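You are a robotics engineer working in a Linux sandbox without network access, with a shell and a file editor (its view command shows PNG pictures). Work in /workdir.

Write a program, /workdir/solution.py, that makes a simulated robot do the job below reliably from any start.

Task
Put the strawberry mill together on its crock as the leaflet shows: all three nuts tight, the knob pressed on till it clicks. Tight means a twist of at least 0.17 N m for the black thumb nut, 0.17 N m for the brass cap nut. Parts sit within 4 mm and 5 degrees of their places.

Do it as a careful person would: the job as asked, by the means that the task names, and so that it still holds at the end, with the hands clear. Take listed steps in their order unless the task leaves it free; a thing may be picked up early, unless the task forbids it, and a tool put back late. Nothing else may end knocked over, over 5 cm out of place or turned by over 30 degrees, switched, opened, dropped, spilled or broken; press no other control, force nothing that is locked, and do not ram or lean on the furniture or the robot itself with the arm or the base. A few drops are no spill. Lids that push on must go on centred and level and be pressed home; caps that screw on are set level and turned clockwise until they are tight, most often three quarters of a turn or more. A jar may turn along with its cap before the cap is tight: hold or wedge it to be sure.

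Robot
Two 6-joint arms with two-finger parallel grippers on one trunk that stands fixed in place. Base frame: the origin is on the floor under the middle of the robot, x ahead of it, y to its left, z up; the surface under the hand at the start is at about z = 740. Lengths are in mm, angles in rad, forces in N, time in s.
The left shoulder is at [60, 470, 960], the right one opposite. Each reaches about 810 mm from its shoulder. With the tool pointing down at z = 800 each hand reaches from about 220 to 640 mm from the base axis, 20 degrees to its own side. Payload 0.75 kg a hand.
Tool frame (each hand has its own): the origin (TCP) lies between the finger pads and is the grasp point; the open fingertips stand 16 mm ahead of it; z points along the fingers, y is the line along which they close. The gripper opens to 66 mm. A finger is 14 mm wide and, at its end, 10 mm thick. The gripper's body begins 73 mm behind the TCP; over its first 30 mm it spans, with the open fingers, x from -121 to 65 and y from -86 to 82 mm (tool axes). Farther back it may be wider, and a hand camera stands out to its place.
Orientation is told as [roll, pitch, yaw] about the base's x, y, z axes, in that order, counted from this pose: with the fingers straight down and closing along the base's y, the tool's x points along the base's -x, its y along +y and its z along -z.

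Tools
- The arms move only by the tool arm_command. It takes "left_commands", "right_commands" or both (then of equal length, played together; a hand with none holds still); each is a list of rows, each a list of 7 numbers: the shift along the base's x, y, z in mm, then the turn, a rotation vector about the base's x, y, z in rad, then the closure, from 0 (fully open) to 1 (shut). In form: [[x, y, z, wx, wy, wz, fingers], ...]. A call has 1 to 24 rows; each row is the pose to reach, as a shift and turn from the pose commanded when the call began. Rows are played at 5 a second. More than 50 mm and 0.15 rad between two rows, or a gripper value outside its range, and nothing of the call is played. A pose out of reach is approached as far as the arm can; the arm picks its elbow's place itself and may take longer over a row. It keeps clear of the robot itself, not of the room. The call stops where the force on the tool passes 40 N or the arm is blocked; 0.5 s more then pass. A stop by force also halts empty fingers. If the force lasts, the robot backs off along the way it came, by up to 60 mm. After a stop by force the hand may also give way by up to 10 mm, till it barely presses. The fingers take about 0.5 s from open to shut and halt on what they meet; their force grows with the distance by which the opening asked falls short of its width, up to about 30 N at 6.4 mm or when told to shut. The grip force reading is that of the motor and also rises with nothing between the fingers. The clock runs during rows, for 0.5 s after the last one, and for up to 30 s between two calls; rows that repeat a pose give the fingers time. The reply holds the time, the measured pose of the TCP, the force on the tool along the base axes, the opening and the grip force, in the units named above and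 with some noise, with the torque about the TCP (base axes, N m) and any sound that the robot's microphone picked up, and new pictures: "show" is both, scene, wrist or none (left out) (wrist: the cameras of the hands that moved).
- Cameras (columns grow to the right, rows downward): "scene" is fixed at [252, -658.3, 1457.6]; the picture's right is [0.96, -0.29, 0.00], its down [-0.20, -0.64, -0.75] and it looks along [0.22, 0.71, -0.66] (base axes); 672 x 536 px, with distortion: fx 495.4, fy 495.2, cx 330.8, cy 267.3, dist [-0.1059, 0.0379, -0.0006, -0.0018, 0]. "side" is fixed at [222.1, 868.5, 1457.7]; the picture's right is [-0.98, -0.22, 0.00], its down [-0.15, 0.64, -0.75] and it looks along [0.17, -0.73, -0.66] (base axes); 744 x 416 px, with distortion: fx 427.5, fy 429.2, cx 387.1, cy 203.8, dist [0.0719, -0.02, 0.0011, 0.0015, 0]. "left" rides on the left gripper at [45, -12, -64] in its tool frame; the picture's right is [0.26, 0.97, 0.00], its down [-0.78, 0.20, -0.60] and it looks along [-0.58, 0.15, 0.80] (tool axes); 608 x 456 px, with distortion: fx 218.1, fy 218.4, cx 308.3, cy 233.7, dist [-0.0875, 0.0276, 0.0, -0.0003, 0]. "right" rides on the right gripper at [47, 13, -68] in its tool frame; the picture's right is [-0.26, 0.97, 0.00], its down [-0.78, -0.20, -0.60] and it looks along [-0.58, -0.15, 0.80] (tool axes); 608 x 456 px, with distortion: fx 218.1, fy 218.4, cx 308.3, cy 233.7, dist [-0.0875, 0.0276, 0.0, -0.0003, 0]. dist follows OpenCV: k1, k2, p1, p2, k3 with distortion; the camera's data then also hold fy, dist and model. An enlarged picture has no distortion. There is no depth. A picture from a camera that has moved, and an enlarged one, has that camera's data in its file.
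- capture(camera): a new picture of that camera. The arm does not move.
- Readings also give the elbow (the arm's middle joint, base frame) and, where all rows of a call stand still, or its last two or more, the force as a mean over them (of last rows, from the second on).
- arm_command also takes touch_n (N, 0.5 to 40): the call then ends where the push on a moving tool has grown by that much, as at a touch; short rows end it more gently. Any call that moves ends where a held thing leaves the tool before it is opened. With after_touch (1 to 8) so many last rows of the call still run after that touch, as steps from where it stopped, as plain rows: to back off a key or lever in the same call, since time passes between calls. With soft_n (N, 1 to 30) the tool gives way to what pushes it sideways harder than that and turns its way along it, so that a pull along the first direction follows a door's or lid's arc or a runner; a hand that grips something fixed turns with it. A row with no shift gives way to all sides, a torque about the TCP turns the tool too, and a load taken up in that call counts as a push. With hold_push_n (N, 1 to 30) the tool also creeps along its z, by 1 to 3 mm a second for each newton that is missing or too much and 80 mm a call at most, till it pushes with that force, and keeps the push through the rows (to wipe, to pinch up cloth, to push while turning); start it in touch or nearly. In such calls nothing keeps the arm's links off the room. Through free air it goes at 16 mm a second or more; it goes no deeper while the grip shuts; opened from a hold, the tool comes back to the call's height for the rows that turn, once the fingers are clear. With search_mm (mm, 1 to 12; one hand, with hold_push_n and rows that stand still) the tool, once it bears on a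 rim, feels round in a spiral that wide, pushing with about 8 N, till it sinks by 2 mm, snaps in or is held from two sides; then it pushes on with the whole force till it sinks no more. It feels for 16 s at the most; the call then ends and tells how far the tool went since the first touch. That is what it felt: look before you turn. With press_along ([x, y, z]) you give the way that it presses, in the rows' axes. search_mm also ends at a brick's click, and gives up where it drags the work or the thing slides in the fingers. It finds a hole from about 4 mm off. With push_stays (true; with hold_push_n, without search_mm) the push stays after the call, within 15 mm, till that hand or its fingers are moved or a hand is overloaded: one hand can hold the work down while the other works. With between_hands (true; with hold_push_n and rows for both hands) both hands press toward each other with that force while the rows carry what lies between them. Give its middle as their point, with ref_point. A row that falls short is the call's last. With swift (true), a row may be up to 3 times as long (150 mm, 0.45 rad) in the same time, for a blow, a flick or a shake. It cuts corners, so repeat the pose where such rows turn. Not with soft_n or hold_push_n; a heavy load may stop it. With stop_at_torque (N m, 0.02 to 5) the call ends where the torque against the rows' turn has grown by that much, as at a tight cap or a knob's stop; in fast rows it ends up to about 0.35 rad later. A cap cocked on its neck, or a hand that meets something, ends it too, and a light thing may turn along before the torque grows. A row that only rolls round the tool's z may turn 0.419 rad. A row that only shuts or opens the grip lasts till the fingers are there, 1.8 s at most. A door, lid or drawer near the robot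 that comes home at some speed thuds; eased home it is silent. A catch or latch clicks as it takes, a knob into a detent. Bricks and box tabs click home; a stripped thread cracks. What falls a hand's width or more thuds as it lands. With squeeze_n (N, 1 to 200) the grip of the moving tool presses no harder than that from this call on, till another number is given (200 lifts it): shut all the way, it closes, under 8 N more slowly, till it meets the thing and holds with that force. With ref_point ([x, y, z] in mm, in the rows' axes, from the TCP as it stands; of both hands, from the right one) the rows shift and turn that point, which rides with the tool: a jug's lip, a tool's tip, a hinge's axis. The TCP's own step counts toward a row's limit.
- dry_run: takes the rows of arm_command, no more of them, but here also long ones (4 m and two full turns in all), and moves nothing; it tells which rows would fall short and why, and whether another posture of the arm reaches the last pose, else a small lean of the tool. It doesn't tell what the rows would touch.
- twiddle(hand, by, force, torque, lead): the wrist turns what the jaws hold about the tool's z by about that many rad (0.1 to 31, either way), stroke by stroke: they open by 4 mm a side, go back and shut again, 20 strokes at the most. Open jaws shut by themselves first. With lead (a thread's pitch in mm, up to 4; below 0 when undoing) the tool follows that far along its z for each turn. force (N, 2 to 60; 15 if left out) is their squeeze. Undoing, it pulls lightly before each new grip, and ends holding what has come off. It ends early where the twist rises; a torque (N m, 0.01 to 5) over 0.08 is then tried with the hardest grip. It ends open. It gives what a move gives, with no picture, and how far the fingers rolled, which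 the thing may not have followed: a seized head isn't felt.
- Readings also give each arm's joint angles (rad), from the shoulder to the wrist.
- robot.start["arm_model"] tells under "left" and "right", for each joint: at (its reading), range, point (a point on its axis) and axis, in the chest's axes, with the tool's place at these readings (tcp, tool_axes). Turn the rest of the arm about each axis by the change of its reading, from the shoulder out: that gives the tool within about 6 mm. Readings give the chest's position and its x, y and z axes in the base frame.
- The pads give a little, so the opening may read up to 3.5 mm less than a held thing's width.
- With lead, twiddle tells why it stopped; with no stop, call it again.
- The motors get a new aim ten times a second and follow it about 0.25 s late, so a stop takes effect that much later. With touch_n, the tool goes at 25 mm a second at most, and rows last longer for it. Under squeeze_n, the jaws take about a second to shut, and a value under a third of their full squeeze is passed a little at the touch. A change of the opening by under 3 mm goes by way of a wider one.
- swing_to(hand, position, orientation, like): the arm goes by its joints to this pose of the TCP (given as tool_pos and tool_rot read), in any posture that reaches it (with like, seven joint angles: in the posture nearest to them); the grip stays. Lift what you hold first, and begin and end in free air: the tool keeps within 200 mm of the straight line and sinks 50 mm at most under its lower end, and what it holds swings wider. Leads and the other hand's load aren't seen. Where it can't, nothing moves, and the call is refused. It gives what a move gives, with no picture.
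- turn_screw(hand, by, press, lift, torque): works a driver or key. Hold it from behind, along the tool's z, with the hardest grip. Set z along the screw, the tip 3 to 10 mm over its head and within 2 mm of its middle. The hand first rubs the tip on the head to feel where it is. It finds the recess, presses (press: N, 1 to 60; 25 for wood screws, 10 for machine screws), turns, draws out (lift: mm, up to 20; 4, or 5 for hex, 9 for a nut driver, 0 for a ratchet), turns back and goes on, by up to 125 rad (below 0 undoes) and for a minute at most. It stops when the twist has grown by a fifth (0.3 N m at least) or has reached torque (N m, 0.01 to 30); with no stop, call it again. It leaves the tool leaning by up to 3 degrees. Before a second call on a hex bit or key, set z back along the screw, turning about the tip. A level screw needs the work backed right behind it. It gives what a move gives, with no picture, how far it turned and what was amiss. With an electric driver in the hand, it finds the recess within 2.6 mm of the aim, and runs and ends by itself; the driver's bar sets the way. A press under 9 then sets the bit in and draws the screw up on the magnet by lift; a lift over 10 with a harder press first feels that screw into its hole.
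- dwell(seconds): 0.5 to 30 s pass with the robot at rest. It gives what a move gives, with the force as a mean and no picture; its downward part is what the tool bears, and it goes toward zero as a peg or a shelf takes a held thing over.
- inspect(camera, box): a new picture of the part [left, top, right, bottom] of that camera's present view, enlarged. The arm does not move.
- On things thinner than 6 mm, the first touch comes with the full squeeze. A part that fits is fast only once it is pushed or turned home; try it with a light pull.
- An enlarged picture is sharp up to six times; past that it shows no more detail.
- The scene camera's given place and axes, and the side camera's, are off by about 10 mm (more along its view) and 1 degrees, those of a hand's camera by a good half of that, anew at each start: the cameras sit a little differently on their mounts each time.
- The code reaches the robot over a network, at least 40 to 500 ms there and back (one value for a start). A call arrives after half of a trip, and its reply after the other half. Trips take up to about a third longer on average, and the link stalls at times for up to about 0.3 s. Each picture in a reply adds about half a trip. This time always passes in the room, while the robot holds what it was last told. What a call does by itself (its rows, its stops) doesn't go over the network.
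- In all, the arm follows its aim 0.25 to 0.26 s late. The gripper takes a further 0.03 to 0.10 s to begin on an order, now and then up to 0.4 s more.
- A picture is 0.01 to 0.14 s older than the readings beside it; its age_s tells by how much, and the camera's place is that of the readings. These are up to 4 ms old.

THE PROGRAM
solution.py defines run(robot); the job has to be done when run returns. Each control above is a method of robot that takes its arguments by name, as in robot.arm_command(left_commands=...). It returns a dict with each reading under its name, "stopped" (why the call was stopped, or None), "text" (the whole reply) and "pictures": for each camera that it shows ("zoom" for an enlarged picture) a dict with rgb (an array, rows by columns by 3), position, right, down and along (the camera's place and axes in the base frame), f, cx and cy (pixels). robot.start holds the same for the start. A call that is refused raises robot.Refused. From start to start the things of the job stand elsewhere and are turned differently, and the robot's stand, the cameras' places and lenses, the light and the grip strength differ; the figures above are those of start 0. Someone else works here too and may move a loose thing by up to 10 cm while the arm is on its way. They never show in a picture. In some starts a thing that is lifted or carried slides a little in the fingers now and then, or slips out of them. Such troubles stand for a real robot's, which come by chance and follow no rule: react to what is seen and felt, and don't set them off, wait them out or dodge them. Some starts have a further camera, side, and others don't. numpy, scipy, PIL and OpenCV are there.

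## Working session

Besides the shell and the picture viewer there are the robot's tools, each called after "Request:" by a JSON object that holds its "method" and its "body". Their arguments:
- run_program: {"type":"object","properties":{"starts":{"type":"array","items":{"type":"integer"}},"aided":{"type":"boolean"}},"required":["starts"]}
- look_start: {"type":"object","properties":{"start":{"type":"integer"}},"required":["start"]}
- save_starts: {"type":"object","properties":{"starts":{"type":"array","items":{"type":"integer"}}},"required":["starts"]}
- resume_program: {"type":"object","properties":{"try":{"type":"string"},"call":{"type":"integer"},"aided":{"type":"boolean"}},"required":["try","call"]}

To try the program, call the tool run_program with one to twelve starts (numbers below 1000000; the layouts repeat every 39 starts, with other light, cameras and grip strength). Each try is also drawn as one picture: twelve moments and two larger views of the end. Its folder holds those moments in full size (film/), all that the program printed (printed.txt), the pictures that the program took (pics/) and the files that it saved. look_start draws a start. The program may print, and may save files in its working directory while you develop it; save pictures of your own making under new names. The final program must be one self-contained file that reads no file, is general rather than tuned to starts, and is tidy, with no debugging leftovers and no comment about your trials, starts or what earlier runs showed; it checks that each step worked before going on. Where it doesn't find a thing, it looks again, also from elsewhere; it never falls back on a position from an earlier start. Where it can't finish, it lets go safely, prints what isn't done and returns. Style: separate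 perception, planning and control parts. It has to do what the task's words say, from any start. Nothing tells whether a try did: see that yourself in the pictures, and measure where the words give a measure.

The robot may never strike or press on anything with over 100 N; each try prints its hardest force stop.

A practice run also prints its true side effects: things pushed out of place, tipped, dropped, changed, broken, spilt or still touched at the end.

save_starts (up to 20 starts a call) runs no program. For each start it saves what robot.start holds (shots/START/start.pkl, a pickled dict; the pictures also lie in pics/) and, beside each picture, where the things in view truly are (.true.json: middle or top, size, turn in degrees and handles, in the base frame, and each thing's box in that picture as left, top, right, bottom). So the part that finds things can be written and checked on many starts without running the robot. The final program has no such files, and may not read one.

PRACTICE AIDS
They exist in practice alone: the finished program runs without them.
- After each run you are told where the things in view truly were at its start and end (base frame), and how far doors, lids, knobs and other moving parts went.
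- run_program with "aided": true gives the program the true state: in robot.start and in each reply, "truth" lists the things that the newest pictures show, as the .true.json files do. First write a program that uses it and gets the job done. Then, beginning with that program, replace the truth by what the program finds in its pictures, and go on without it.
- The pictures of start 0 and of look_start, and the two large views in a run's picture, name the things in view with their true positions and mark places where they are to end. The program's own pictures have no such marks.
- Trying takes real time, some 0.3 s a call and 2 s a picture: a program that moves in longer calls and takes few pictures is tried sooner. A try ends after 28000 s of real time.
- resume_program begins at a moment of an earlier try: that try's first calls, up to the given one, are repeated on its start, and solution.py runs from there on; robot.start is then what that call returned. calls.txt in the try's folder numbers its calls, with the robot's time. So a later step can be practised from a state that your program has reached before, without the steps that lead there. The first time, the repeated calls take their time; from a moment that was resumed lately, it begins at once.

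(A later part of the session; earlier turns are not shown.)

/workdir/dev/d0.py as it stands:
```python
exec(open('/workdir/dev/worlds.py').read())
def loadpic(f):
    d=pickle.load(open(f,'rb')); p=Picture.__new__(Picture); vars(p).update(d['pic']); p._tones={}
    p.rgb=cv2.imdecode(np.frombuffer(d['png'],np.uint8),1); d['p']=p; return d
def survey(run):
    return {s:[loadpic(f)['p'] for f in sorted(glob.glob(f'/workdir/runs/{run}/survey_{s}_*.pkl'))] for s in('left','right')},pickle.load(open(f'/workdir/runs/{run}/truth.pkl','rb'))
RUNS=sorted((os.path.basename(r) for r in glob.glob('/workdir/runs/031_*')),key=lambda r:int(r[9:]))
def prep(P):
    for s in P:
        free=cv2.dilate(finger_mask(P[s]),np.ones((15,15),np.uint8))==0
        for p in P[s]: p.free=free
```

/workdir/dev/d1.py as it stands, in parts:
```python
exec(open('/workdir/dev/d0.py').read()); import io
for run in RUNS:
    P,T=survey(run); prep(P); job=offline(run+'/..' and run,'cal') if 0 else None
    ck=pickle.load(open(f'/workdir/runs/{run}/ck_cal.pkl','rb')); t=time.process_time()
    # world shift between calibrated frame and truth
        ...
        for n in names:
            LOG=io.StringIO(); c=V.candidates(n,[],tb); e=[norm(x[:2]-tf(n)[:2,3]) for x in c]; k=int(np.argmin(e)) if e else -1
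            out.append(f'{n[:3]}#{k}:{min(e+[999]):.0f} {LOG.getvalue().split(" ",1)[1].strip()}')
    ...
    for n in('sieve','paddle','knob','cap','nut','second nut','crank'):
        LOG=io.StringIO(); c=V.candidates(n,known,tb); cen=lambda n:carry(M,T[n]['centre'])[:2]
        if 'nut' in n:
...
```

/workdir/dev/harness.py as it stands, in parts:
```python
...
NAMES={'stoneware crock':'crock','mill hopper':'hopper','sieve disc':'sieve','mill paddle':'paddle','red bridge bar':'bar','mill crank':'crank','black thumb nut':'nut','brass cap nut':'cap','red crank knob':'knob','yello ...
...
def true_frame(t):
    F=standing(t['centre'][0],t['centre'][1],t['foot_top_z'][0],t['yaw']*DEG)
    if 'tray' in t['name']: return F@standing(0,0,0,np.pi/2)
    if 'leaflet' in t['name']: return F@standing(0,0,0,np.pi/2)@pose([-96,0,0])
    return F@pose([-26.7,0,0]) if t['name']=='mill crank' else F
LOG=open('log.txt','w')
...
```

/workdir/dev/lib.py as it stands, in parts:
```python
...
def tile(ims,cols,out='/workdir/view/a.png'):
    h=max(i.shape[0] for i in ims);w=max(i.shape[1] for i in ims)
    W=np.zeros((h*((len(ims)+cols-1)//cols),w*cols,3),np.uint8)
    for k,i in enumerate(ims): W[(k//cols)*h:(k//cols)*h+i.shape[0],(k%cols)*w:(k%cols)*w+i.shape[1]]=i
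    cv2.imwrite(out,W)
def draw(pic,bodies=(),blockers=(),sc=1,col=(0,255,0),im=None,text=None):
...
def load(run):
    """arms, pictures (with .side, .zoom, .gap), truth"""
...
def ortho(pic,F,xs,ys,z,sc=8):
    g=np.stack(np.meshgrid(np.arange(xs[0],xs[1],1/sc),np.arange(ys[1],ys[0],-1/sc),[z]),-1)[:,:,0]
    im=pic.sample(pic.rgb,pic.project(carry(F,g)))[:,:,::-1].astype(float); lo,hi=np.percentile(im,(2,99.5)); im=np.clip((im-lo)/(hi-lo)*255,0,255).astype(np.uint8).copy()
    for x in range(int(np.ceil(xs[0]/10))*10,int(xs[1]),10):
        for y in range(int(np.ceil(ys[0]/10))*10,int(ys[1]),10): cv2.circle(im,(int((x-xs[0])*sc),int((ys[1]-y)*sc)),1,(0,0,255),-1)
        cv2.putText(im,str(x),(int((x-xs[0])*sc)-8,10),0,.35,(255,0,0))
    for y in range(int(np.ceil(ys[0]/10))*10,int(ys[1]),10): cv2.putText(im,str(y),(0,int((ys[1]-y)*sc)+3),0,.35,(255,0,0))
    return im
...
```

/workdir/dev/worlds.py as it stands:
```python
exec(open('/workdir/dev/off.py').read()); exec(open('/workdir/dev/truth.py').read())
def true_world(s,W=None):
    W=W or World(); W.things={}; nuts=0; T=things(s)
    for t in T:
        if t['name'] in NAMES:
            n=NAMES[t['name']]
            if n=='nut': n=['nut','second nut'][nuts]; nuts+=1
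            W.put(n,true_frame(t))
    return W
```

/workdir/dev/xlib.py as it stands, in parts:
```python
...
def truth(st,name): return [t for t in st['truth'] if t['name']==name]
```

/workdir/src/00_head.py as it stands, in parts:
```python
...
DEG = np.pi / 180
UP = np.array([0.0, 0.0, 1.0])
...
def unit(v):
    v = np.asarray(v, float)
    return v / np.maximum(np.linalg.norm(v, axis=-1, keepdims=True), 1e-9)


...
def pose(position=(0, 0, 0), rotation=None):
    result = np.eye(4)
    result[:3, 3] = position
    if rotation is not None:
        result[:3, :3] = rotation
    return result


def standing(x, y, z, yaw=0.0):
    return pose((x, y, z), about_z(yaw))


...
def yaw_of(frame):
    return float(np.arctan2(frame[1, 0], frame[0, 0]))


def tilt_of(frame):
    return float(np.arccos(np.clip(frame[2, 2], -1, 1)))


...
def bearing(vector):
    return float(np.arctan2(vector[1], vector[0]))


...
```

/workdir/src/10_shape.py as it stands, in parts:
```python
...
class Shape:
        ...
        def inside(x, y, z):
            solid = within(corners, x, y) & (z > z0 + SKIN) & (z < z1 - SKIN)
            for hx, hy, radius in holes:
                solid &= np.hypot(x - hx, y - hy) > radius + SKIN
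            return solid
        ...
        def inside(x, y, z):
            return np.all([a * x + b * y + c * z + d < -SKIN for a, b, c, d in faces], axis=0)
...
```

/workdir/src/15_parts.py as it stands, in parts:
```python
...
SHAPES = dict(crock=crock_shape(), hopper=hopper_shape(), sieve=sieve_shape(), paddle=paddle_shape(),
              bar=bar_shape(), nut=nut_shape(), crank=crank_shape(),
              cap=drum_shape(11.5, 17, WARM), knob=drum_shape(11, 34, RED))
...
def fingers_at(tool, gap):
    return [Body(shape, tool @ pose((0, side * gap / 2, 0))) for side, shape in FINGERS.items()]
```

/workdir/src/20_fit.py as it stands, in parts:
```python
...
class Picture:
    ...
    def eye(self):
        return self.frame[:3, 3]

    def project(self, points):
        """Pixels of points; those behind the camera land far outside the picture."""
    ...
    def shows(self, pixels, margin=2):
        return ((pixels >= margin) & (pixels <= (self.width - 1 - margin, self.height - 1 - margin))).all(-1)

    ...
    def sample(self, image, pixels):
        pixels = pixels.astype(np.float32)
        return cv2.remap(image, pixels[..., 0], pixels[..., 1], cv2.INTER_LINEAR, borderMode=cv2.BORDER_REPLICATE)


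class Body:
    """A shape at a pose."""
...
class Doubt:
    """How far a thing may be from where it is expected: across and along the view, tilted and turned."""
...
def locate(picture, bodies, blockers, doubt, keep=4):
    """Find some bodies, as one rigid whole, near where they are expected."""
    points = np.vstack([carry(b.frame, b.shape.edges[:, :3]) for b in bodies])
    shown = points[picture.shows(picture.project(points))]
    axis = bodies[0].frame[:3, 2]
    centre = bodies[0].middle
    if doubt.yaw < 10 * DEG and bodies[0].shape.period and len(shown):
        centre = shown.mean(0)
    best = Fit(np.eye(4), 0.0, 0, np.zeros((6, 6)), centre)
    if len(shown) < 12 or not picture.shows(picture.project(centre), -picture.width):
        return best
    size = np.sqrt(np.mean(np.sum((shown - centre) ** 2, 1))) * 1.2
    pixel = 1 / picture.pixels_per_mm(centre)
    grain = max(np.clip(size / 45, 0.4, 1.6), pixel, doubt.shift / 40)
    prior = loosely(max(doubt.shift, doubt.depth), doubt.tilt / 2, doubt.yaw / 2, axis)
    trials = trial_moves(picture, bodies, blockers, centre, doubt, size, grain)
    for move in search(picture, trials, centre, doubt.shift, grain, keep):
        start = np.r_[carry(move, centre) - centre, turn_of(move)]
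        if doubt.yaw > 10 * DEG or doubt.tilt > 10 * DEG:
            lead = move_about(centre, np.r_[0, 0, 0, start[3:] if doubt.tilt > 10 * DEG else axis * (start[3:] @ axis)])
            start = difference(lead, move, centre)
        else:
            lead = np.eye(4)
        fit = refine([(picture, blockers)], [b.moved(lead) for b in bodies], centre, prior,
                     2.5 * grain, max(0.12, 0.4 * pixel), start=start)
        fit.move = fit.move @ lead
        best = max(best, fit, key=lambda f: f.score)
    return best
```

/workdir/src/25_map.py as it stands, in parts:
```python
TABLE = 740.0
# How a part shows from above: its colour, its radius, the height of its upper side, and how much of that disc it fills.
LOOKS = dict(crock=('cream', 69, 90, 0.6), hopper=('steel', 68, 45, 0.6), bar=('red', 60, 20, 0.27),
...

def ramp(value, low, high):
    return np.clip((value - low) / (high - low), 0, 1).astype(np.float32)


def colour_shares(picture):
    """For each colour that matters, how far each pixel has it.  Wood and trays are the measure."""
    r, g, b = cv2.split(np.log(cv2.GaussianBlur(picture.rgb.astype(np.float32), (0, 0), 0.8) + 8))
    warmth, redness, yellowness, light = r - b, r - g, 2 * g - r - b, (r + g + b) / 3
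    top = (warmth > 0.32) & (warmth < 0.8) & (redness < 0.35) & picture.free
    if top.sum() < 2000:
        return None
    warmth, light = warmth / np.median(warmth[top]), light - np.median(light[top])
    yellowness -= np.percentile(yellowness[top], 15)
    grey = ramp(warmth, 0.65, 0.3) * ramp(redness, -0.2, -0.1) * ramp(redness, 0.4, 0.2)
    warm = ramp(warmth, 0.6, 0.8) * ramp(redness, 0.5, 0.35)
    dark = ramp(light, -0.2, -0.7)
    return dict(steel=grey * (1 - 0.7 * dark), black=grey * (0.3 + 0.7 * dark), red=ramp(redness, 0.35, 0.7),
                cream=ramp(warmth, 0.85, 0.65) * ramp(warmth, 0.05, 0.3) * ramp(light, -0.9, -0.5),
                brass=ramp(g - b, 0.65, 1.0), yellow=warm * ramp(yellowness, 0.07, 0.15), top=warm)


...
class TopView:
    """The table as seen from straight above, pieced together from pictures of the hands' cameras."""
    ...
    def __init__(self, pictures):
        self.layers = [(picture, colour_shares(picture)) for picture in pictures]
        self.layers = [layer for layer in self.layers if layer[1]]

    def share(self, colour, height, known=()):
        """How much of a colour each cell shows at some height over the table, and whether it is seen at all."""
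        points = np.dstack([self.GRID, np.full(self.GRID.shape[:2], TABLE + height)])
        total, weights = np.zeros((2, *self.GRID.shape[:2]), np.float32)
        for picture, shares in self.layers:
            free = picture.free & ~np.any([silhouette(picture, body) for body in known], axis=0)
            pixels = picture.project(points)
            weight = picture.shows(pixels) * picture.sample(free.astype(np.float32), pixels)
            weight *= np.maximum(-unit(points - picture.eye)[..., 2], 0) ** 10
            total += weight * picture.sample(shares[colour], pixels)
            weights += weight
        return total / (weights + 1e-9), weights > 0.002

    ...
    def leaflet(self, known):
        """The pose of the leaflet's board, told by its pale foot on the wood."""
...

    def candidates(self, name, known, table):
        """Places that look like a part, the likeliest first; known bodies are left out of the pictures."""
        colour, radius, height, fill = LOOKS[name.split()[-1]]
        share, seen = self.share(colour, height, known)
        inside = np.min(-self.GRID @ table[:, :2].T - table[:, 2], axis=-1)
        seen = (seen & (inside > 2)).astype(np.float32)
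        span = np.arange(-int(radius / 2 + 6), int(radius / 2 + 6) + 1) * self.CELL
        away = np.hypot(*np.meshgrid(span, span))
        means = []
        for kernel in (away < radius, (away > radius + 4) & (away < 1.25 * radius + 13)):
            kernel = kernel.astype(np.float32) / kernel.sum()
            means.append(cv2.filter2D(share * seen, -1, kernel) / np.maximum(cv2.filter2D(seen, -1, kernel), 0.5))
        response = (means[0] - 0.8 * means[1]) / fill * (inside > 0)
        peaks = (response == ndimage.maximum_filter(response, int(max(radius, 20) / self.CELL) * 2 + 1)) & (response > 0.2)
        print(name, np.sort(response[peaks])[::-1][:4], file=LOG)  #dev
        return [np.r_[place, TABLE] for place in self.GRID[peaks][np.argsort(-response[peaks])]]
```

View /workdir/view/a.png

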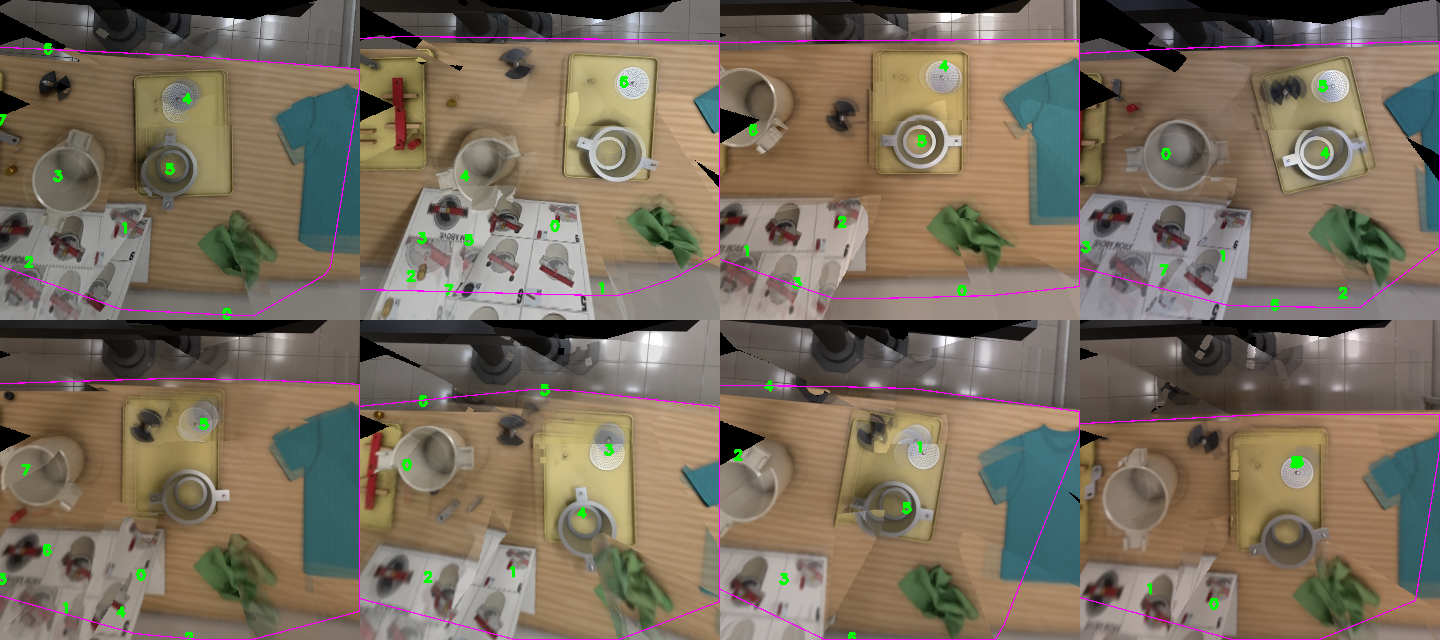

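```bash
cd /workdir; python - <<'E'
s=open('src/25_map.py').read()
i=s.index("    def candidates(")
s=s[:i]+'''    def candidates(self, name, known):
        """Places that look like a part, the likeliest first; known bodies are left out of the pictures."""
        colour, inner, radius, height, fill = LOOKS[name.split()[-1]]
        top, seen = self.share('top', height)
        widest = (1.5 * radius + 15) / self.CELL
        far_from_top = ndimage.distance_transform_edt(np.pad((top < 0.7) | ~seen, 60, constant_values=True)) > widest
        on_table = ndimage.distance_transform_edt(~far_from_top)[60:-60, 60:-60] > widest
        share, seen = self.share(colour, height, known)
        seen = (seen & on_table).astype(np.float32)
        span = np.arange(-int(radius / 2 + 6), int(radius / 2 + 6) + 1) * self.CELL
        away = np.hypot(*np.meshgrid(span, span))
        means = []
        for kernel, least in (((away >= inner) & (away < radius), 0.8), ((away > radius + 4) & (away < 1.25 * radius + 13), 0.3)):
            kernel = kernel.astype(np.float32) / kernel.sum()
            means.append(cv2.filter2D(share * seen, -1, kernel) / np.maximum(cv2.filter2D(seen, -1, kernel), least))
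        response = (means[0] - 0.8 * means[1]) / fill * on_table
        peaks = (response == ndimage.maximum_filter(response, int(max(radius, 20) / self.CELL) * 2 + 1)) & (response > 0.2)
        print(name, np.sort(response[peaks])[::-1][:3], file=LOG)  #dev
        return [np.r_[place, TABLE] for place in self.GRID[peaks][np.argsort(-response[peaks])]]
'''
a=s.index("# How a part shows"); b=s.index("def ramp")
s=s[:a]+'''# How a part shows from above: its colour, the inner and outer radius of a ring, the height of its upper side,
# and how much of the ring it fills.
LOOKS = dict(crock=('cream', 0, 69, 90, 0.6), hopper=('grey', 45, 68, 45, 0.8), bar=('red', 0, 60, 20, 0.27),
             sieve=('steel', 0, 44, 6, 0.9), paddle=('black', 0, 42, 14, 0.6), crank=('steel', 0, 24, 14, 0.45),
             knob=('red', 0, 12, 24, 0.9), cap=('brass', 0, 12, 12, 0.8), nut=('black', 0, 13, 12, 0.7))


'''+s[b:]
s=s.replace("return dict(steel=","return dict(grey=grey, steel=")
open('src/25_map.py','w').write(s)
s=open('dev/d1.py').read().replace("candidates(n,[],tb)","candidates(n,[])").replace("candidates(n,known,tb)","candidates(n,known)")
open('dev/d1.py','w').write(s)
E
python dev/d1.py
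```

```text
031_start1 hop#2:7 [0.71 0.53 0.53] cro#0:11 [1.16 0.49 0.32] bar#1:39 [0.88 0.87 0.28] cro#0:22 [0.76 0.6  0.48]
     lt [ 1.7  0.1 -0.7] rt [ 3.3 -2.6  0.1] leaf [-2.  2.  0.] front -205 -202
     eve#0:0 [1.06 0.29 0.28] dle#0:2 [0.89] nob#0:1 [1.04] cap#0:1 [1.12] nut#0:0 [1.04 0.97 0.39] nut#0:2 [0.97 0.39 0.3 ] ank#0:9 [1.11] 7
031_start2 hop#0:11 [0.66 0.59 0.54] cro#0:9 [1.05 0.38 0.32] bar#0:59 [0.93] cro#1:178 [0.7  0.58 0.27]
     lt [-0.1  0.8  0.2] rt [ 1.9 -1.   0.7] leaf [0. 4. 1.] front -193 -187
     eve#0:2 [1.11 0.28 0.26] dle#0:2 [0.99 0.8 ] nob#0:1 [0.95] cap#0:2 [0.89 0.37] nut#0:2 [0.98 0.87 0.79] nut#0:0 [0.87 0.79 0.37] ank#0:2 [1.01 0.64 0.56] 7
031_start3 hop#1:4 [0.68 0.58 0.49] cro#0:10 [1.04 0.8  0.67] bar#0:33 [0.92 0.88 0.39] cro#0:5 [0.71 0.52 0.51]
     lt [ 1.4 -1.3 -0. ] rt [ 1.3 -2.3 -0.2] leaf [-2.  6. -0.] front -206 -206
     eve#0:1 [1.1  0.61 0.51] dle#1:2 [0.96 0.91 0.72] nob#0:1 [0.99] cap#0:1 [1.14] nut#0:2 [1.   0.94 0.36] nut#0:1 [0.94 0.36 0.28] ank#0:10 [0.98 0.79 0.73] 7
031_start4 hop#0:17 [0.76 0.72 0.71] cro#0:24 [0.72 0.46 0.4 ] bar#0:46 [0.88] cro#0:22 [0.83 0.72 0.34]
     rt [ 0.4  0.1 -0.2] lt [-0.6  0.1  0.8] leaf [-6.  0. -0.] front -204 -207
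     eve#0:0 [1.1  0.35 0.25] dle#0:2 [1.03 0.27] nob#0:5 [0.81] cap#0:1 [0.91] nut#0:0 [1.13 1.07] nut#0:2 [1.07] ank#0:15 [1.12 0.51 0.41] 7
031_start6 hop#0:14 [0.58 0.56 0.47] cro#0:5 [1.28 0.71 0.67] bar#1:24 [0.87 0.86 0.41] cro#0:11 [0.9  0.5  0.45]
     lt [ 1.9 -0.6 -0.7] rt [-9.3 -2.3 -0.2] leaf [-3. -1. -0.] front -208 -211
     eve#0:2 [1.07 0.27 0.27] dle#0:1 [0.88] nob#0:3 [0.85] cap#0:2 [1.06] nut#0:2 [0.9  0.85 0.36] nut#0:1 [0.85 0.36 0.28] ank#0:10 [1.01 0.22] 7
031_start7 hop#1:35 [0.59 0.56 0.52] cro#0:27 [1.27 0.46 0.33] bar#0:33 [0.87 0.24 0.24] cro#0:46 [0.91 0.36 0.22]
     lt [ 1.8  1.8 -0.3] rt [5.2 1.3 0.4] leaf [-6.  8. -1.] front -221 -216
     eve#0:3 [1.1  0.27 0.24] dle#0:3 [0.96] nob#0:1 [1.05] cap#0:3 [0.9] nut#0:1 [1.09 0.71 0.42] nut#0:1 [0.71 0.42 0.39] ank#0:4 [1.01 0.31] 7
031_start8 hop#1:11 [0.69 0.54 0.43] cro#0:48 [1.15 0.6  0.54] bar#0:32 [0.86 0.81 0.4 ] cro#0:17 [0.94 0.59 0.53]
     lt [ 0.4 -1.3  0.8] rt [ 2.4  2.3 -0.2] leaf [-4.  8. -0.] front -238 -226
     eve#0:2 [1.11 0.27 0.21] dle#0:3 [0.91 0.31 0.24] nob#0:2 [0.95] cap#0:1 [1.14] nut#0:3 [0.93 0.87 0.86] nut#0:2 [0.87 0.86 0.46] ank#0:4 [0.98 0.45 0.35] 7
031_start10 hop#0:27 [0.65 0.43 0.38] cro#0:23 [1.17 0.67 0.37] bar#0:48 [0.92 0.33] cro#0:36 [0.95 0.76 0.35]
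     lt [ 0.4 -1.   1.6] rt [ 0.8 -0.5  0.4] leaf [-4.  4. -0.] front -203 -197
     eve#0:1 [1.1  0.21] dle#0:2 [0.89 0.27 0.21] nob#0:2 [0.95] cap#0:1 [1.14] nut#0:0 [0.99 0.95 0.29] nut#0:2 [0.95 0.29 0.23] ank#2:13 [0.64 0.53 0.44] 8
031_start11 hop#0:17 [0.68 0.63 0.56] cro#0:25 [1.24 0.44 0.44] bar#0:49 [0.89 0.26 0.26] cro#0:89 [0.92 0.54 0.45]
     lt [0.5 0.5 0.1] rt [ 2.4 -0.1  0.2] leaf [-3. -0.  1.] front -204 -204
     eve#0:3 [1.11 0.29 0.23] dle#0:1 [0.98] nob#0:2 [0.99] cap#0:1 [1.16] nut#0:2 [1.08 1.01 0.41] nut#0:2 [1.01 0.41 0.37] ank#0:10 [1.06 0.31] 8
031_start13 hop#1:25 [0.63 0.52 0.49] cro#0:17 [1.2  0.9  0.64] bar#0:21 [0.97 0.24 0.2 ] cro#0:20 [0.86 0.72 0.62]
     lt [-0.4 -0.1 -0.2] rt [12.3 -2.8  0.1] leaf [-1.  4.  1.] front -204 -200
     eve#0:3 [1.1  0.4  0.36] dle#3:2 [1.08 0.92 0.84] nob#0:2 [0.96] cap#0:3 [1.17 0.45 0.38] nut#3:2 [0.85 0.83 0.83] nut#2:2 [0.85 0.83 0.83] ank#0:12 [0.94 0.75 0.55] 8
031_start14 hop#0:22 [0.68 0.41 0.41] cro#0:39 [1.01 0.69 0.55] bar#0:28 [0.89 0.87 0.34] cro#0:18 [1.08 0.43 0.38]
     lt [ 2.7 -2.2 -0.1] rt [ 4.4 -1.5 -0.1] leaf [-4. -1. -0.] front -229 -226
     eve#0:1 [1.1  0.25 0.21] dle#0:1 [0.9] nob#0:2 [0.95] cap#0:1 [1.13] nut#0:3 [0.93 0.34 0.34] nut#1:313 [0.34 0.34 0.31] ank#0:1 [0.95 0.3  0.28] 9
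031_start16 hop#0:14 [0.67 0.64 0.6 ] cro#0:41 [1.04 0.49 0.35] bar#0:39 [0.89 0.87] cro#0:15 [0.97 0.69 0.32]
     lt [ 1.4 -1.3  0.2] rt [ 4.7 -4.1  0.8] leaf [-3.  0.  1.] front -223 -223
     eve#0:2 [1.1  0.24 0.21] dle#0:1 [0.96 0.27 0.21] nob#0:3 [1.03] cap#0:4 [1.18] nut#0:3 [1.05 0.96 0.54] nut#0:2 [0.96 0.54 0.49] ank#0:3 [0.84 0.28 0.23] 8
```

```bash
cd /workdir; cat > dev/d2.py <<'E'
exec(open('/workdir/dev/d0.py').read()); import io
ims=[]
for run,name in [a.split(':') for a in sys.argv[1:]]:
    run=f'031_start{run}'; P,T=survey(run); prep(P); ck=pickle.load(open(f'/workdir/runs/{run}/ck_cal.pkl','rb'))
    Q=P['left']+P['right']; V=TopView(Q); known=[Body(SHAPES[n],ck['things'][n]) for n in('crock','hopper','bar')]; known.append(Body(SHAPES['leaflet'],V.leaflet(known)))
    pts=np.dstack([V.GRID,np.full(V.GRID.shape[:2],TABLE+12)]); tot=np.zeros((*pts.shape[:2],3),np.float32); w=np.zeros(pts.shape[:2],np.float32)
    for p in Q:
        px=p.project(pts); ww=p.shows(px)*p.sample(p.free.astype(np.float32),px)*np.maximum(-unit(pts-p.eye)[...,2],0)**10
        tot+=ww[...,None]*p.sample(p.rgb.astype(np.float32),px); w+=ww
    im=(tot/(w[...,None]+1e-9))[:,:,::-1].astype(np.uint8).copy()
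    LOG=io.StringIO(); c=V.candidates(name,known)
    for k,x in enumerate(c[:6]):
        u,v=((x[:2]-V.GRID[0,0])/V.CELL).astype(int); cv2.putText(im,str(k),(v-4,u+4),0,.45,(0,255,0),1)
    ims.append(im[:280])
tile(ims,2)
E
python dev/d2.py 13:nut 14:nut 2:nut 3:crank 8:nut 10:crank
```

```text
(no output)
```

View /workdir/view/a.png

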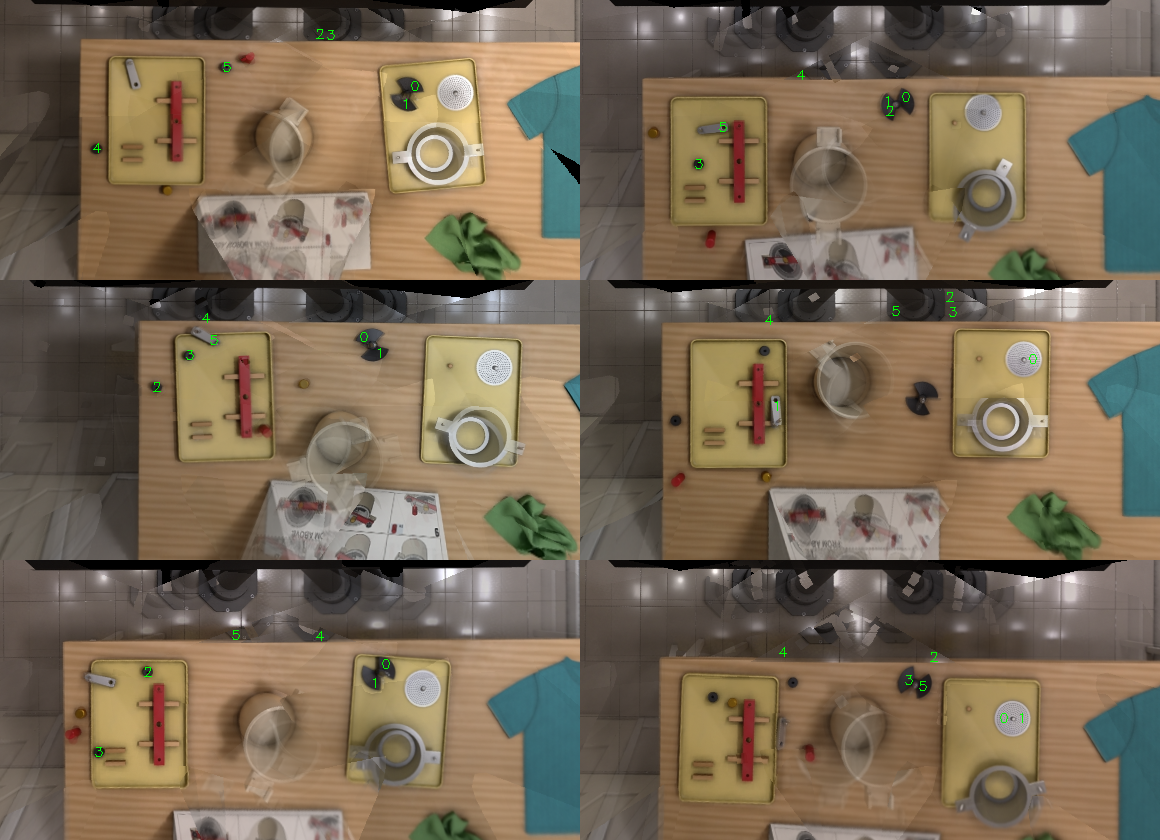

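```bash
cd /workdir; python - <<'E'
s=open('src/25_map.py').read()
s=s.replace('''        self.layers = [(picture, colour_shares(picture)) for picture in pictures]
        self.layers = [layer for layer in self.layers if layer[1]]
''','''        self.pictures = pictures
''')
s=s.replace('''        for picture, shares in self.layers:
            free =''','''        for picture in self.pictures:
            free =''').replace("picture.sample(shares[colour], pixels)","picture.sample(colour_shares(picture)[colour], pixels)")
s=s.replace('''    if top.sum() < 2000:
        return None
''','''    top = top if top.sum() > 2000 else picture.free
''')
s=s.replace("def candidates(self, name, known):","def candidates(self, name, known, table):")
s=s.replace('''        share, seen = self.share(colour, height, known)
        seen = (seen & on_table)''','''        on_table &= inside(table, self.GRID) > 0
        share, seen = self.share(colour, height, known)
        seen = (seen & on_table)''')
s=s.replace('''def ramp(''','''def inside(edges, points):
    """How far some points lie within a convex outline, given by its line equations."""
    return np.min(-points[..., :2] @ edges[:, :2].T - edges[:, 2], axis=-1)


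def ramp(''')
s=s.replace("bar=('red', 0, 60, 20, 0.27)","bar=('red', 0, 100, 20, 0.16)")
open('src/25_map.py','w').write(s)
s=open('src/20_fit.py').read()
s=s.replace('''    grain = max(np.clip(size / 45, 0.4, 1.6), pixel, doubt.shift / 40)
''','''    grain = max(np.clip(size / 45, 0.4, 1.6), pixel, doubt.shift / 40, size * doubt.tilt / 14)
''')
open('src/20_fit.py','w').write(s)
E
cat > dev/d3.py <<'E'
exec(open('/workdir/dev/d0.py').read()); import io
locate=_locate; ims=[]
for run in RUNS:
    out=[]
    for f in sorted(glob.glob(f'/workdir/runs/{run}/near_*.pkl')):
        d=loadpic(f); p=d['p']; t=d['truth']; n=NAMES[t['name']]; c=np.array(t['centre']); K=fingers_at(d['tool'],d['gap'])
        def tryit(n,D):
            F=pose(np.r_[c[:2],744+(6 if n=='crank' else 0)]-SHAPES[n].middle*(1,1,0)); t0=time.process_time(); fit=locate(p,[Body(SHAPES[n],F)],K,D,keep=8 if n=='crank' else 4); return fit,fit.move@F,time.process_time()-t0
        D=lambda n:Doubt(20,8,(40 if n=='crank' else 3)*DEG,np.pi)
        if sys.argv[1]=='crank':
            if n!='crank': continue
            fit,F,dt=tryit(n,D(n)); print(run,round(fit.score,2),fit.count,F[:3,3],round(yaw_of(F)/DEG),round(tilt_of(F)/DEG),'true',c,t['yaw'],t.get('tilt'),t['foot_top_z'],round(dt,1))
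            ims.append(cv2.resize(draw(p,[Body(SHAPES[n],F)],K,text=run[4:]),None,fx=.5,fy=.5,interpolation=cv2.INTER_AREA))
        elif n!='crank':
            fit,F,dt=tryit(n,D(n)); o=f'{n} {fit.score:.2f} z{F[2,3]-t["foot_top_z"][0]:.0f}'
            o+=' ('+' '.join(f'{m[:2]}{tryit(m,D(m))[0].score:.2f}' for m in('nut','cap','knob') if m!=n)+')'; out.append(o)
    if out: print(run[4:],' '.join(out))
if ims: tile(ims,4)
E
python dev/d3.py crank > /tmp/a.txt & python dev/d3.py rest; wait; cat /tmp/a.txt; grep -a "second nut" -A0 runs/031_start14/log.txt | head -3; python -c "
import pickle;T=pickle.load(open('runs/031_start14/truth.pkl','rb'));print({n:t['centre'] for n,t in T.items()})"
```

```text
start1 cap 0.64 z0 (nu0.29 kn0.44) knob 0.70 z-1 (nu0.31 ca0.61) nut 0.71 z3 (ca0.42 kn0.47) paddle 0.55 z-1 (nu0.28 ca0.21 kn0.25) nut 0.71 z1 (ca0.35 kn0.43) sieve 0.74 z5 (nu0.15 ca0.18 kn0.13)
start2 cap 0.75 z-1 (nu0.24 kn0.63) knob 0.66 z-1 (nu0.39 ca0.53) nut 0.76 z2 (ca0.40 kn0.41) paddle 0.60 z-1 (nu0.18 ca0.26 kn0.25) nut 0.77 z2 (ca0.41 kn0.36) sieve 0.77 z4 (nu0.13 ca0.14 kn0.13)
start3 cap 0.62 z2 (nu0.18 kn0.47) knob 0.73 z2 (nu0.29 ca0.61) nut 0.71 z3 (ca0.40 kn0.42) paddle 0.57 z-1 (nu0.30 ca0.21 kn0.24) nut 0.79 z2 (ca0.37 kn0.44) sieve 0.76 z4 (nu0.13 ca0.14 kn0.13)
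start4 cap 0.77 z1 (nu0.25 kn0.62) knob 0.79 z-1 (nu0.56 ca0.73) nut 0.73 z0 (ca0.35 kn0.30) paddle 0.65 z-1 (nu0.27 ca0.26 kn0.24) nut 0.78 z2 (ca0.38 kn0.35) sieve 0.80 z5 (nu0.08 ca0.13 kn0.12)
start6 cap 0.75 z1 (nu0.23 kn0.58) knob 0.68 z-2 (nu0.27 ca0.59) nut 0.64 z0 (ca0.39 kn0.26) paddle 0.56 z-1 (nu0.31 ca0.19 kn0.24) nut 0.76 z2 (ca0.35 kn0.39) sieve 0.71 z5 (nu0.12 ca0.14 kn0.11)
start7 cap 0.77 z0 (nu0.59 kn0.63) knob 0.71 z0 (nu0.33 ca0.61) nut 0.72 z2 (ca0.42 kn0.46) paddle 0.58 z-1 (nu0.30 ca0.24 kn0.23) nut 0.70 z-0 (ca0.35 kn0.28) sieve 0.69 z6 (nu0.13 ca0.10 kn0.08)
start8 cap 0.70 z-0 (nu0.24 kn0.49) knob 0.71 z-1 (nu0.23 ca0.58) nut 0.80 z1 (ca0.38 kn0.38) paddle 0.58 z-1 (nu0.28 ca0.26 kn0.24) nut 0.67 z1 (ca0.37 kn0.19) sieve 0.72 z5 (nu0.11 ca0.17 kn0.14)
start10 cap 0.74 z-1 (nu0.43 kn0.62) knob 0.64 z-0 (nu0.28 ca0.53) nut 0.80 z1 (ca0.41 kn0.36) paddle 0.60 z0 (nu0.15 ca0.22 kn0.16) nut 0.75 z1 (ca0.42 kn0.27) sieve 0.72 z5 (nu0.09 ca0.12 kn0.13)
start11 cap 0.77 z-1 (nu0.57 kn0.64) knob 0.76 z-0 (nu0.58 ca0.74) nut 0.78 z2 (ca0.41 kn0.26) paddle 0.64 z-1 (nu0.31 ca0.26 kn0.26) nut 0.79 z2 (ca0.42 kn0.45) sieve 0.79 z5 (nu0.10 ca0.14 kn0.09)
start13 cap 0.67 z-0 (nu0.44 kn0.53) knob 0.75 z0 (nu0.63 ca0.73) nut 0.79 z3 (ca0.16 kn0.15) paddle 0.62 z-0 (nu0.35 ca0.27 kn0.27) nut 0.74 z3 (ca0.11 kn0.10) sieve 0.77 z5 (nu0.09 ca0.13 kn0.12)
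start14 cap 0.68 z1 (nu0.20 kn0.52) knob 0.66 z-0 (nu0.30 ca0.57) nut 0.75 z2 (ca0.45 kn0.28) paddle 0.62 z-2 (nu0.31 ca0.23 kn0.25) nut 0.72 z-0 (ca0.30 kn0.25) sieve 0.71 z4 (nu0.11 ca0.16 kn0.13)
start16 cap 0.62 z2 (nu0.20 kn0.46) knob 0.77 z-1 (nu0.60 ca0.71) nut 0.75 z3 (ca0.35 kn0.36) paddle 0.58 z-1 (nu0.31 ca0.23 kn0.29) nut 0.71 z2 (ca0.39 kn0.35) sieve 0.72 z4 (nu0.14 ca0.16 kn0.14)
031_start1 0.67 400 [ 554.34 -141.38  749.7 ] -118 14 true [ 545. -158.  761.] -117.0 13 [739.0, 782.0] 2.4
031_start2 0.62 400 [ 276.04 -211.43  765.43] 62 18 true [ 294. -183.  765.] 62.0 19 [743.0, 787.0] 2.2
031_start3 0.75 400 [ 450.77 -212.78  751.79] 1 12 true [ 473. -213.  764.] 1.0 11 [744.0, 784.0] 2.6
031_start4 0.67 400 [378.12 -96.81 745.39] 174 2 true [352. -94. 753.] 174.0 0 [740.0, 766.0] 3.5
031_start6 0.65 400 [ 520.41 -209.29  749.56] -160 20 true [ 491. -213.  760.] -160.0 21 [739.0, 780.0] 3.3
031_start7 0.59 400 [656.74  13.65 745.96] 135 1 true [640.  36. 753.] 135.0 0 [740.0, 766.0] 3.6
031_start8 0.72 400 [ 451.55 -426.28  752.67] -105 9 true [ 443. -450.  763.] -106.0 10 [744.0, 783.0] 2.7
031_start10 0.57 400 [ 605.48 -203.51  752.29] 176 38 true [ 578. -186.  757.] 176.0 41 [739.0, 775.0] 2.3
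031_start11 0.66 400 [643.41 -81.67 745.43] 128 1 true [634. -59. 753.] 128.0 0 [740.0, 766.0] 2.8
031_start13 0.66 400 [ 358.36 -361.15  751.59] -164 4 true [ 339. -365.  757.] -164.0 0 [744.0, 770.0] 2.5
031_start14 0.75 400 [ 465.39 -343.51  750.9 ] -83 1 true [ 474. -370.  757.] -83.0 0 [744.0, 770.0] 2.3
031_start16 0.66 400 [ 427.36 -513.78  747.34] 149 4 true [ 403. -499.  753.] 149.0 0 [740.0, 766.0] 3.3
{'crock': [556.0, -97.0, 795.0], 'hopper': [640.0, 313.0, 775.0], 'sieve': [437.0, 307.0, 754.0], 'paddle': [416.0, 92.0, 773.0], 'bar': [555.0, -305.0, 759.0], 'crank': [474.0, -370.0, 757.0], 'nut': [562.0, -405.0, 751.0], 'second nut': [694.0, -126.0, 747.0], 'cap': [485.0, -519.0, 748.0], 'knob': [746.0, -375.0, 757.0], 'right tray': [555.0, -355.0, 748.0], 'left tray': [548.0, 292.0, 749.0], 'leaflet': [840.0, -74.0, 873.0]}
```

View /workdir/view/a.png

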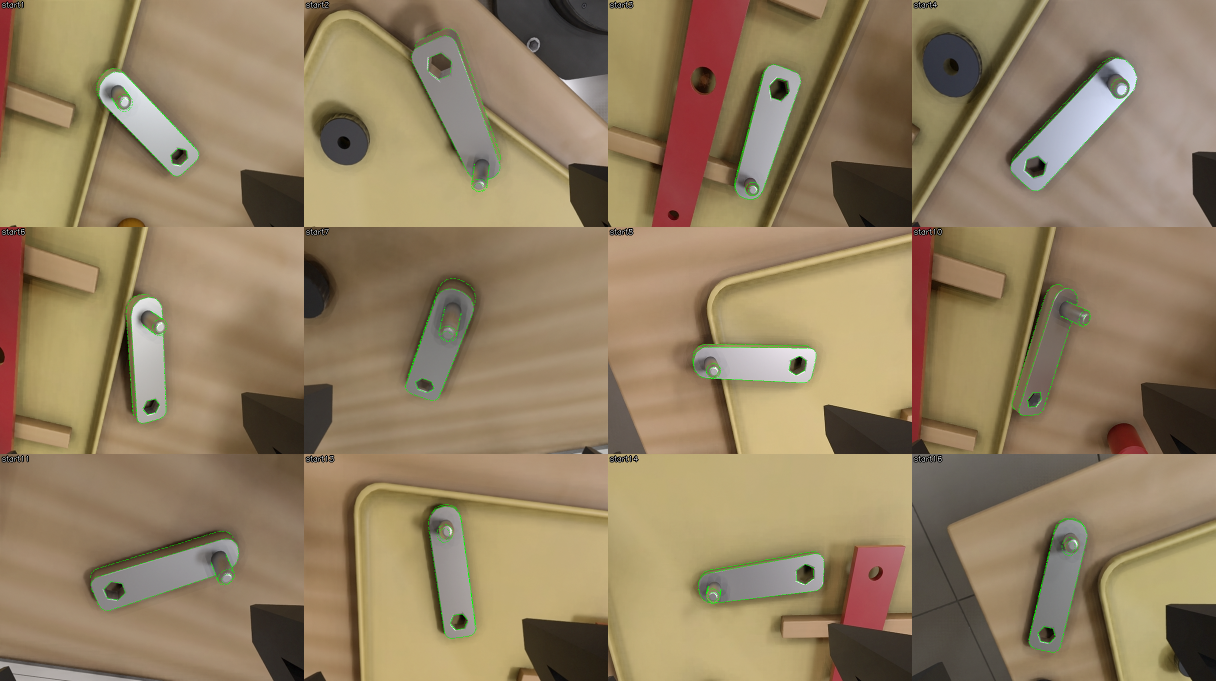

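```bash
cd /workdir; python -c "
import pickle
for s in (4,14):
  T=pickle.load(open(f'runs/031_start{s}/truth.pkl','rb'))
  for n,t in T.items(): print(n,{k:v for k,v in t.items() if k in ('size','foot_top_z','handles','handle')}) if s==4 or n=='crank' else 0"; grep -a "locate crank\|locate sieve" runs/027*/log.txt runs/016*/log.txt | cut -c1-150; grep -a "^\[[0-9]*\] \(crock\|hopper\|bar\) " runs/031_start{4,7,11}/log.txt
```

```text
crock {'size': [204.0, 138.0, 111.0], 'foot_top_z': [740.0, 851.0]}
hopper {'size': [200.0, 136.0, 63.0], 'foot_top_z': [744.0, 807.0]}
sieve {'size': [88.0, 88.0, 21.0], 'foot_top_z': [744.0, 765.0]}
paddle {'size': [84.0, 84.0, 67.0], 'foot_top_z': [744.0, 811.0]}
bar {'size': [200.0, 26.0, 6.0], 'foot_top_z': [756.0, 762.0]}
crank {'size': [75.0, 24.0, 26.0], 'foot_top_z': [740.0, 766.0]}
nut {'size': [25.0, 25.0, 14.0], 'foot_top_z': [744.0, 758.0]}
second nut {'size': [25.0, 25.0, 14.0], 'foot_top_z': [744.0, 758.0]}
cap {'size': [23.0, 23.0, 17.0], 'foot_top_z': [740.0, 757.0]}
knob {'size': [22.0, 22.0, 34.0], 'foot_top_z': [740.0, 774.0]}
right tray {'size': [240.0, 320.0, 16.0], 'foot_top_z': [740.0, 756.0]}
left tray {'size': [240.0, 320.0, 18.0], 'foot_top_z': [740.0, 758.0]}
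leaflet {'size': [420.0, 193.0, 265.0], 'foot_top_z': [740.0, 1005.0]}
crank {'size': [75.0, 24.0, 26.0], 'foot_top_z': [744.0, 770.0]}
runs/027_start0/log.txt:[264] locate crank 0.04 400 [-10.6  11.3   2.5   0.1   0.    7.8] 0.22
runs/027_start0/log.txt:[268] locate crank 0.72 400 [-4.5 -2.4  2.5  1.5 -0.7  0.4] 0.19
runs/027_start0/log.txt:[271] locate crank 0.64 400 [-0.2 -0.3  0.   0.3  0.4 -0. ] 0.14
runs/027_start0/log.txt:[276] locate crank 0.64 400 [-0.3  0.1 -1.2  1.7 -0.8  0.1] 0.22
runs/027_start0/log.txt:[279] locate crank 0.66 400 [ 0.4 -0.2  0.4  0.  -0.2 -0. ] 0.23
runs/027_start0/log.txt:[290] locate crank 0.7 400 [-0.1 -1.1  1.  -0.2 -0.3 -0.2] 0.15
runs/027_start0/log.txt:[292] locate crank 0.65 400 [ 0.2 -0.1 -0.4  0.1 -0.3  0.1] 0.14
runs/027_start0/log.txt:[296] locate crank 0.6 400 [-0.9  0.3 -0.5 -0.1 -0.5  0.2] 0.22
runs/027_start0/log.txt:[300] locate crank 0.55 400 [-0.3  0.2  0.5  0.2  0.6  0. ] 0.23
runs/027_start0/log.txt:[306] locate crank 0.51 400 [ 0.  -0.1  0.5 -0.3 -0.2 -0. ] 0.14
runs/016_start0/log.txt:[126] locate sieve 0.69 400 [-4.7 -1.8  1.7  0.2  0.2 -0. ] 0.2
runs/016_start0/log.txt:[130] locate sieve 0.68 400 [-0.3 -0.2 -0.8  0.2  0.2 -0. ] 0.19
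runs/016_start0/log.txt:[136] locate sieve 0.64 400 [ 0.5  0.4 -0.1  0.1 -0.2  0. ] 0.29
runs/016_start0/log.txt:[139] locate sieve 0.57 400 [ 0.3 -0.1 -0.5  0.1  0.   0. ] 0.31
runs/016_start0/log.txt:[143] locate sieve 0.58 400 [ 0.1  0.6 -0.   0.4 -0.2 -0. ] 0.1
runs/016_start0/log.txt:[153] locate sieve 0.35 400 [-3.8  1.2  2.9 -1.3 -0.5  0. ] 0.08
runs/031_start4/log.txt:[61] crock [-0.3  -0.41 -0.51  0.    0.    1.  ]
runs/031_start4/log.txt:[61] hopper [-1.1   0.07  0.93  0.    0.    1.06]
runs/031_start4/log.txt:[61] bar [ 0.87  0.35 -0.44  0.    0.    0.44]
runs/031_start7/log.txt:[61] crock [ 0.51 -6.43 -1.2   0.    0.    0.14]
runs/031_start7/log.txt:[61] hopper [ 5.22 -6.27  1.86  0.    0.    0.14]
runs/031_start7/log.txt:[61] bar [ 0.73 -6.17 -0.77  0.    0.    0.05]
runs/031_start11/log.txt:[61] crock [-5.47 -1.54  0.07  0.    0.    0.07]
runs/031_start11/log.txt:[61] hopper [-6.41 -0.8   0.95  0.    0.    0.49]
runs/031_start11/log.txt:[61] bar [-6.46 -1.58 -1.15  0.    0.    0.58]
```

```bash
cd /workdir; cat > dev/d4.py <<'E'
exec(open('/workdir/dev/d0.py').read()); import io
locate=_locate; ims=[]
for run,n,z in(('4','crank',7.6),('14','crank',7.6),('16','crank',7.6),('4','sieve',3),('11','sieve',3)):
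    d=loadpic(f'/workdir/runs/031_start{run}/near_{n}.pkl'); p=d['p']; t=d['truth']; c=np.array(t['centre']); K=fingers_at(d['tool'],d['gap'])
    F=true_frame(t); fit=locate(p,[Body(SHAPES[n],F)],K,Doubt(15,8,1*DEG,5*DEG)); F=fit.move@F; o=F[:3,3]; k=(t['foot_top_z'][0]+z-p.eye[2])/(o[2]+z-p.eye[2])
    G=standing(*(p.eye+k*(o+z*UP-p.eye)-z*UP),yaw_of(F)); print(run,n,F[:3,3],G[:3,3],p.eye)
    if n=='crank':
        ims.append(ortho(p,G,(-20,75),(-16,16),z,7)); ims.append(ortho(p,G,(-20,75),(-16,16),26,7))
    else:
        G=standing(*G[:3,3],bearing(p.eye-G[:3,3])); a=ortho(p,G,(-50,50),(-8,8),z,7); b=ortho(p,G@standing(0,0,0,np.pi/2),(-50,50),(-8,8),z,7); ims.append(np.vstack([a,b]))
tile(ims,2)
E
python dev/d4.py
```

```text
4 crank [378.06 -96.93 745.5 ] [379.67 -95.84 740.  ] [ 320.74 -135.36  948.74]
14 crank [ 465.28 -343.53  751.01] [ 467.01 -342.02  744.  ] [ 418.69 -384.21  947.99]
16 crank [ 427.4  -514.15  747.26] [ 430.19 -514.87  740.  ] [ 350.81 -494.39  954.15]
4 sieve [358.51 467.82 748.99] [359.51 467.81 744.  ] [320.52 468.43 943.2 ]
11 sieve [395.45 466.62 748.61] [396.49 466.57 744.  ] [349.49 468.82 954.64]
```

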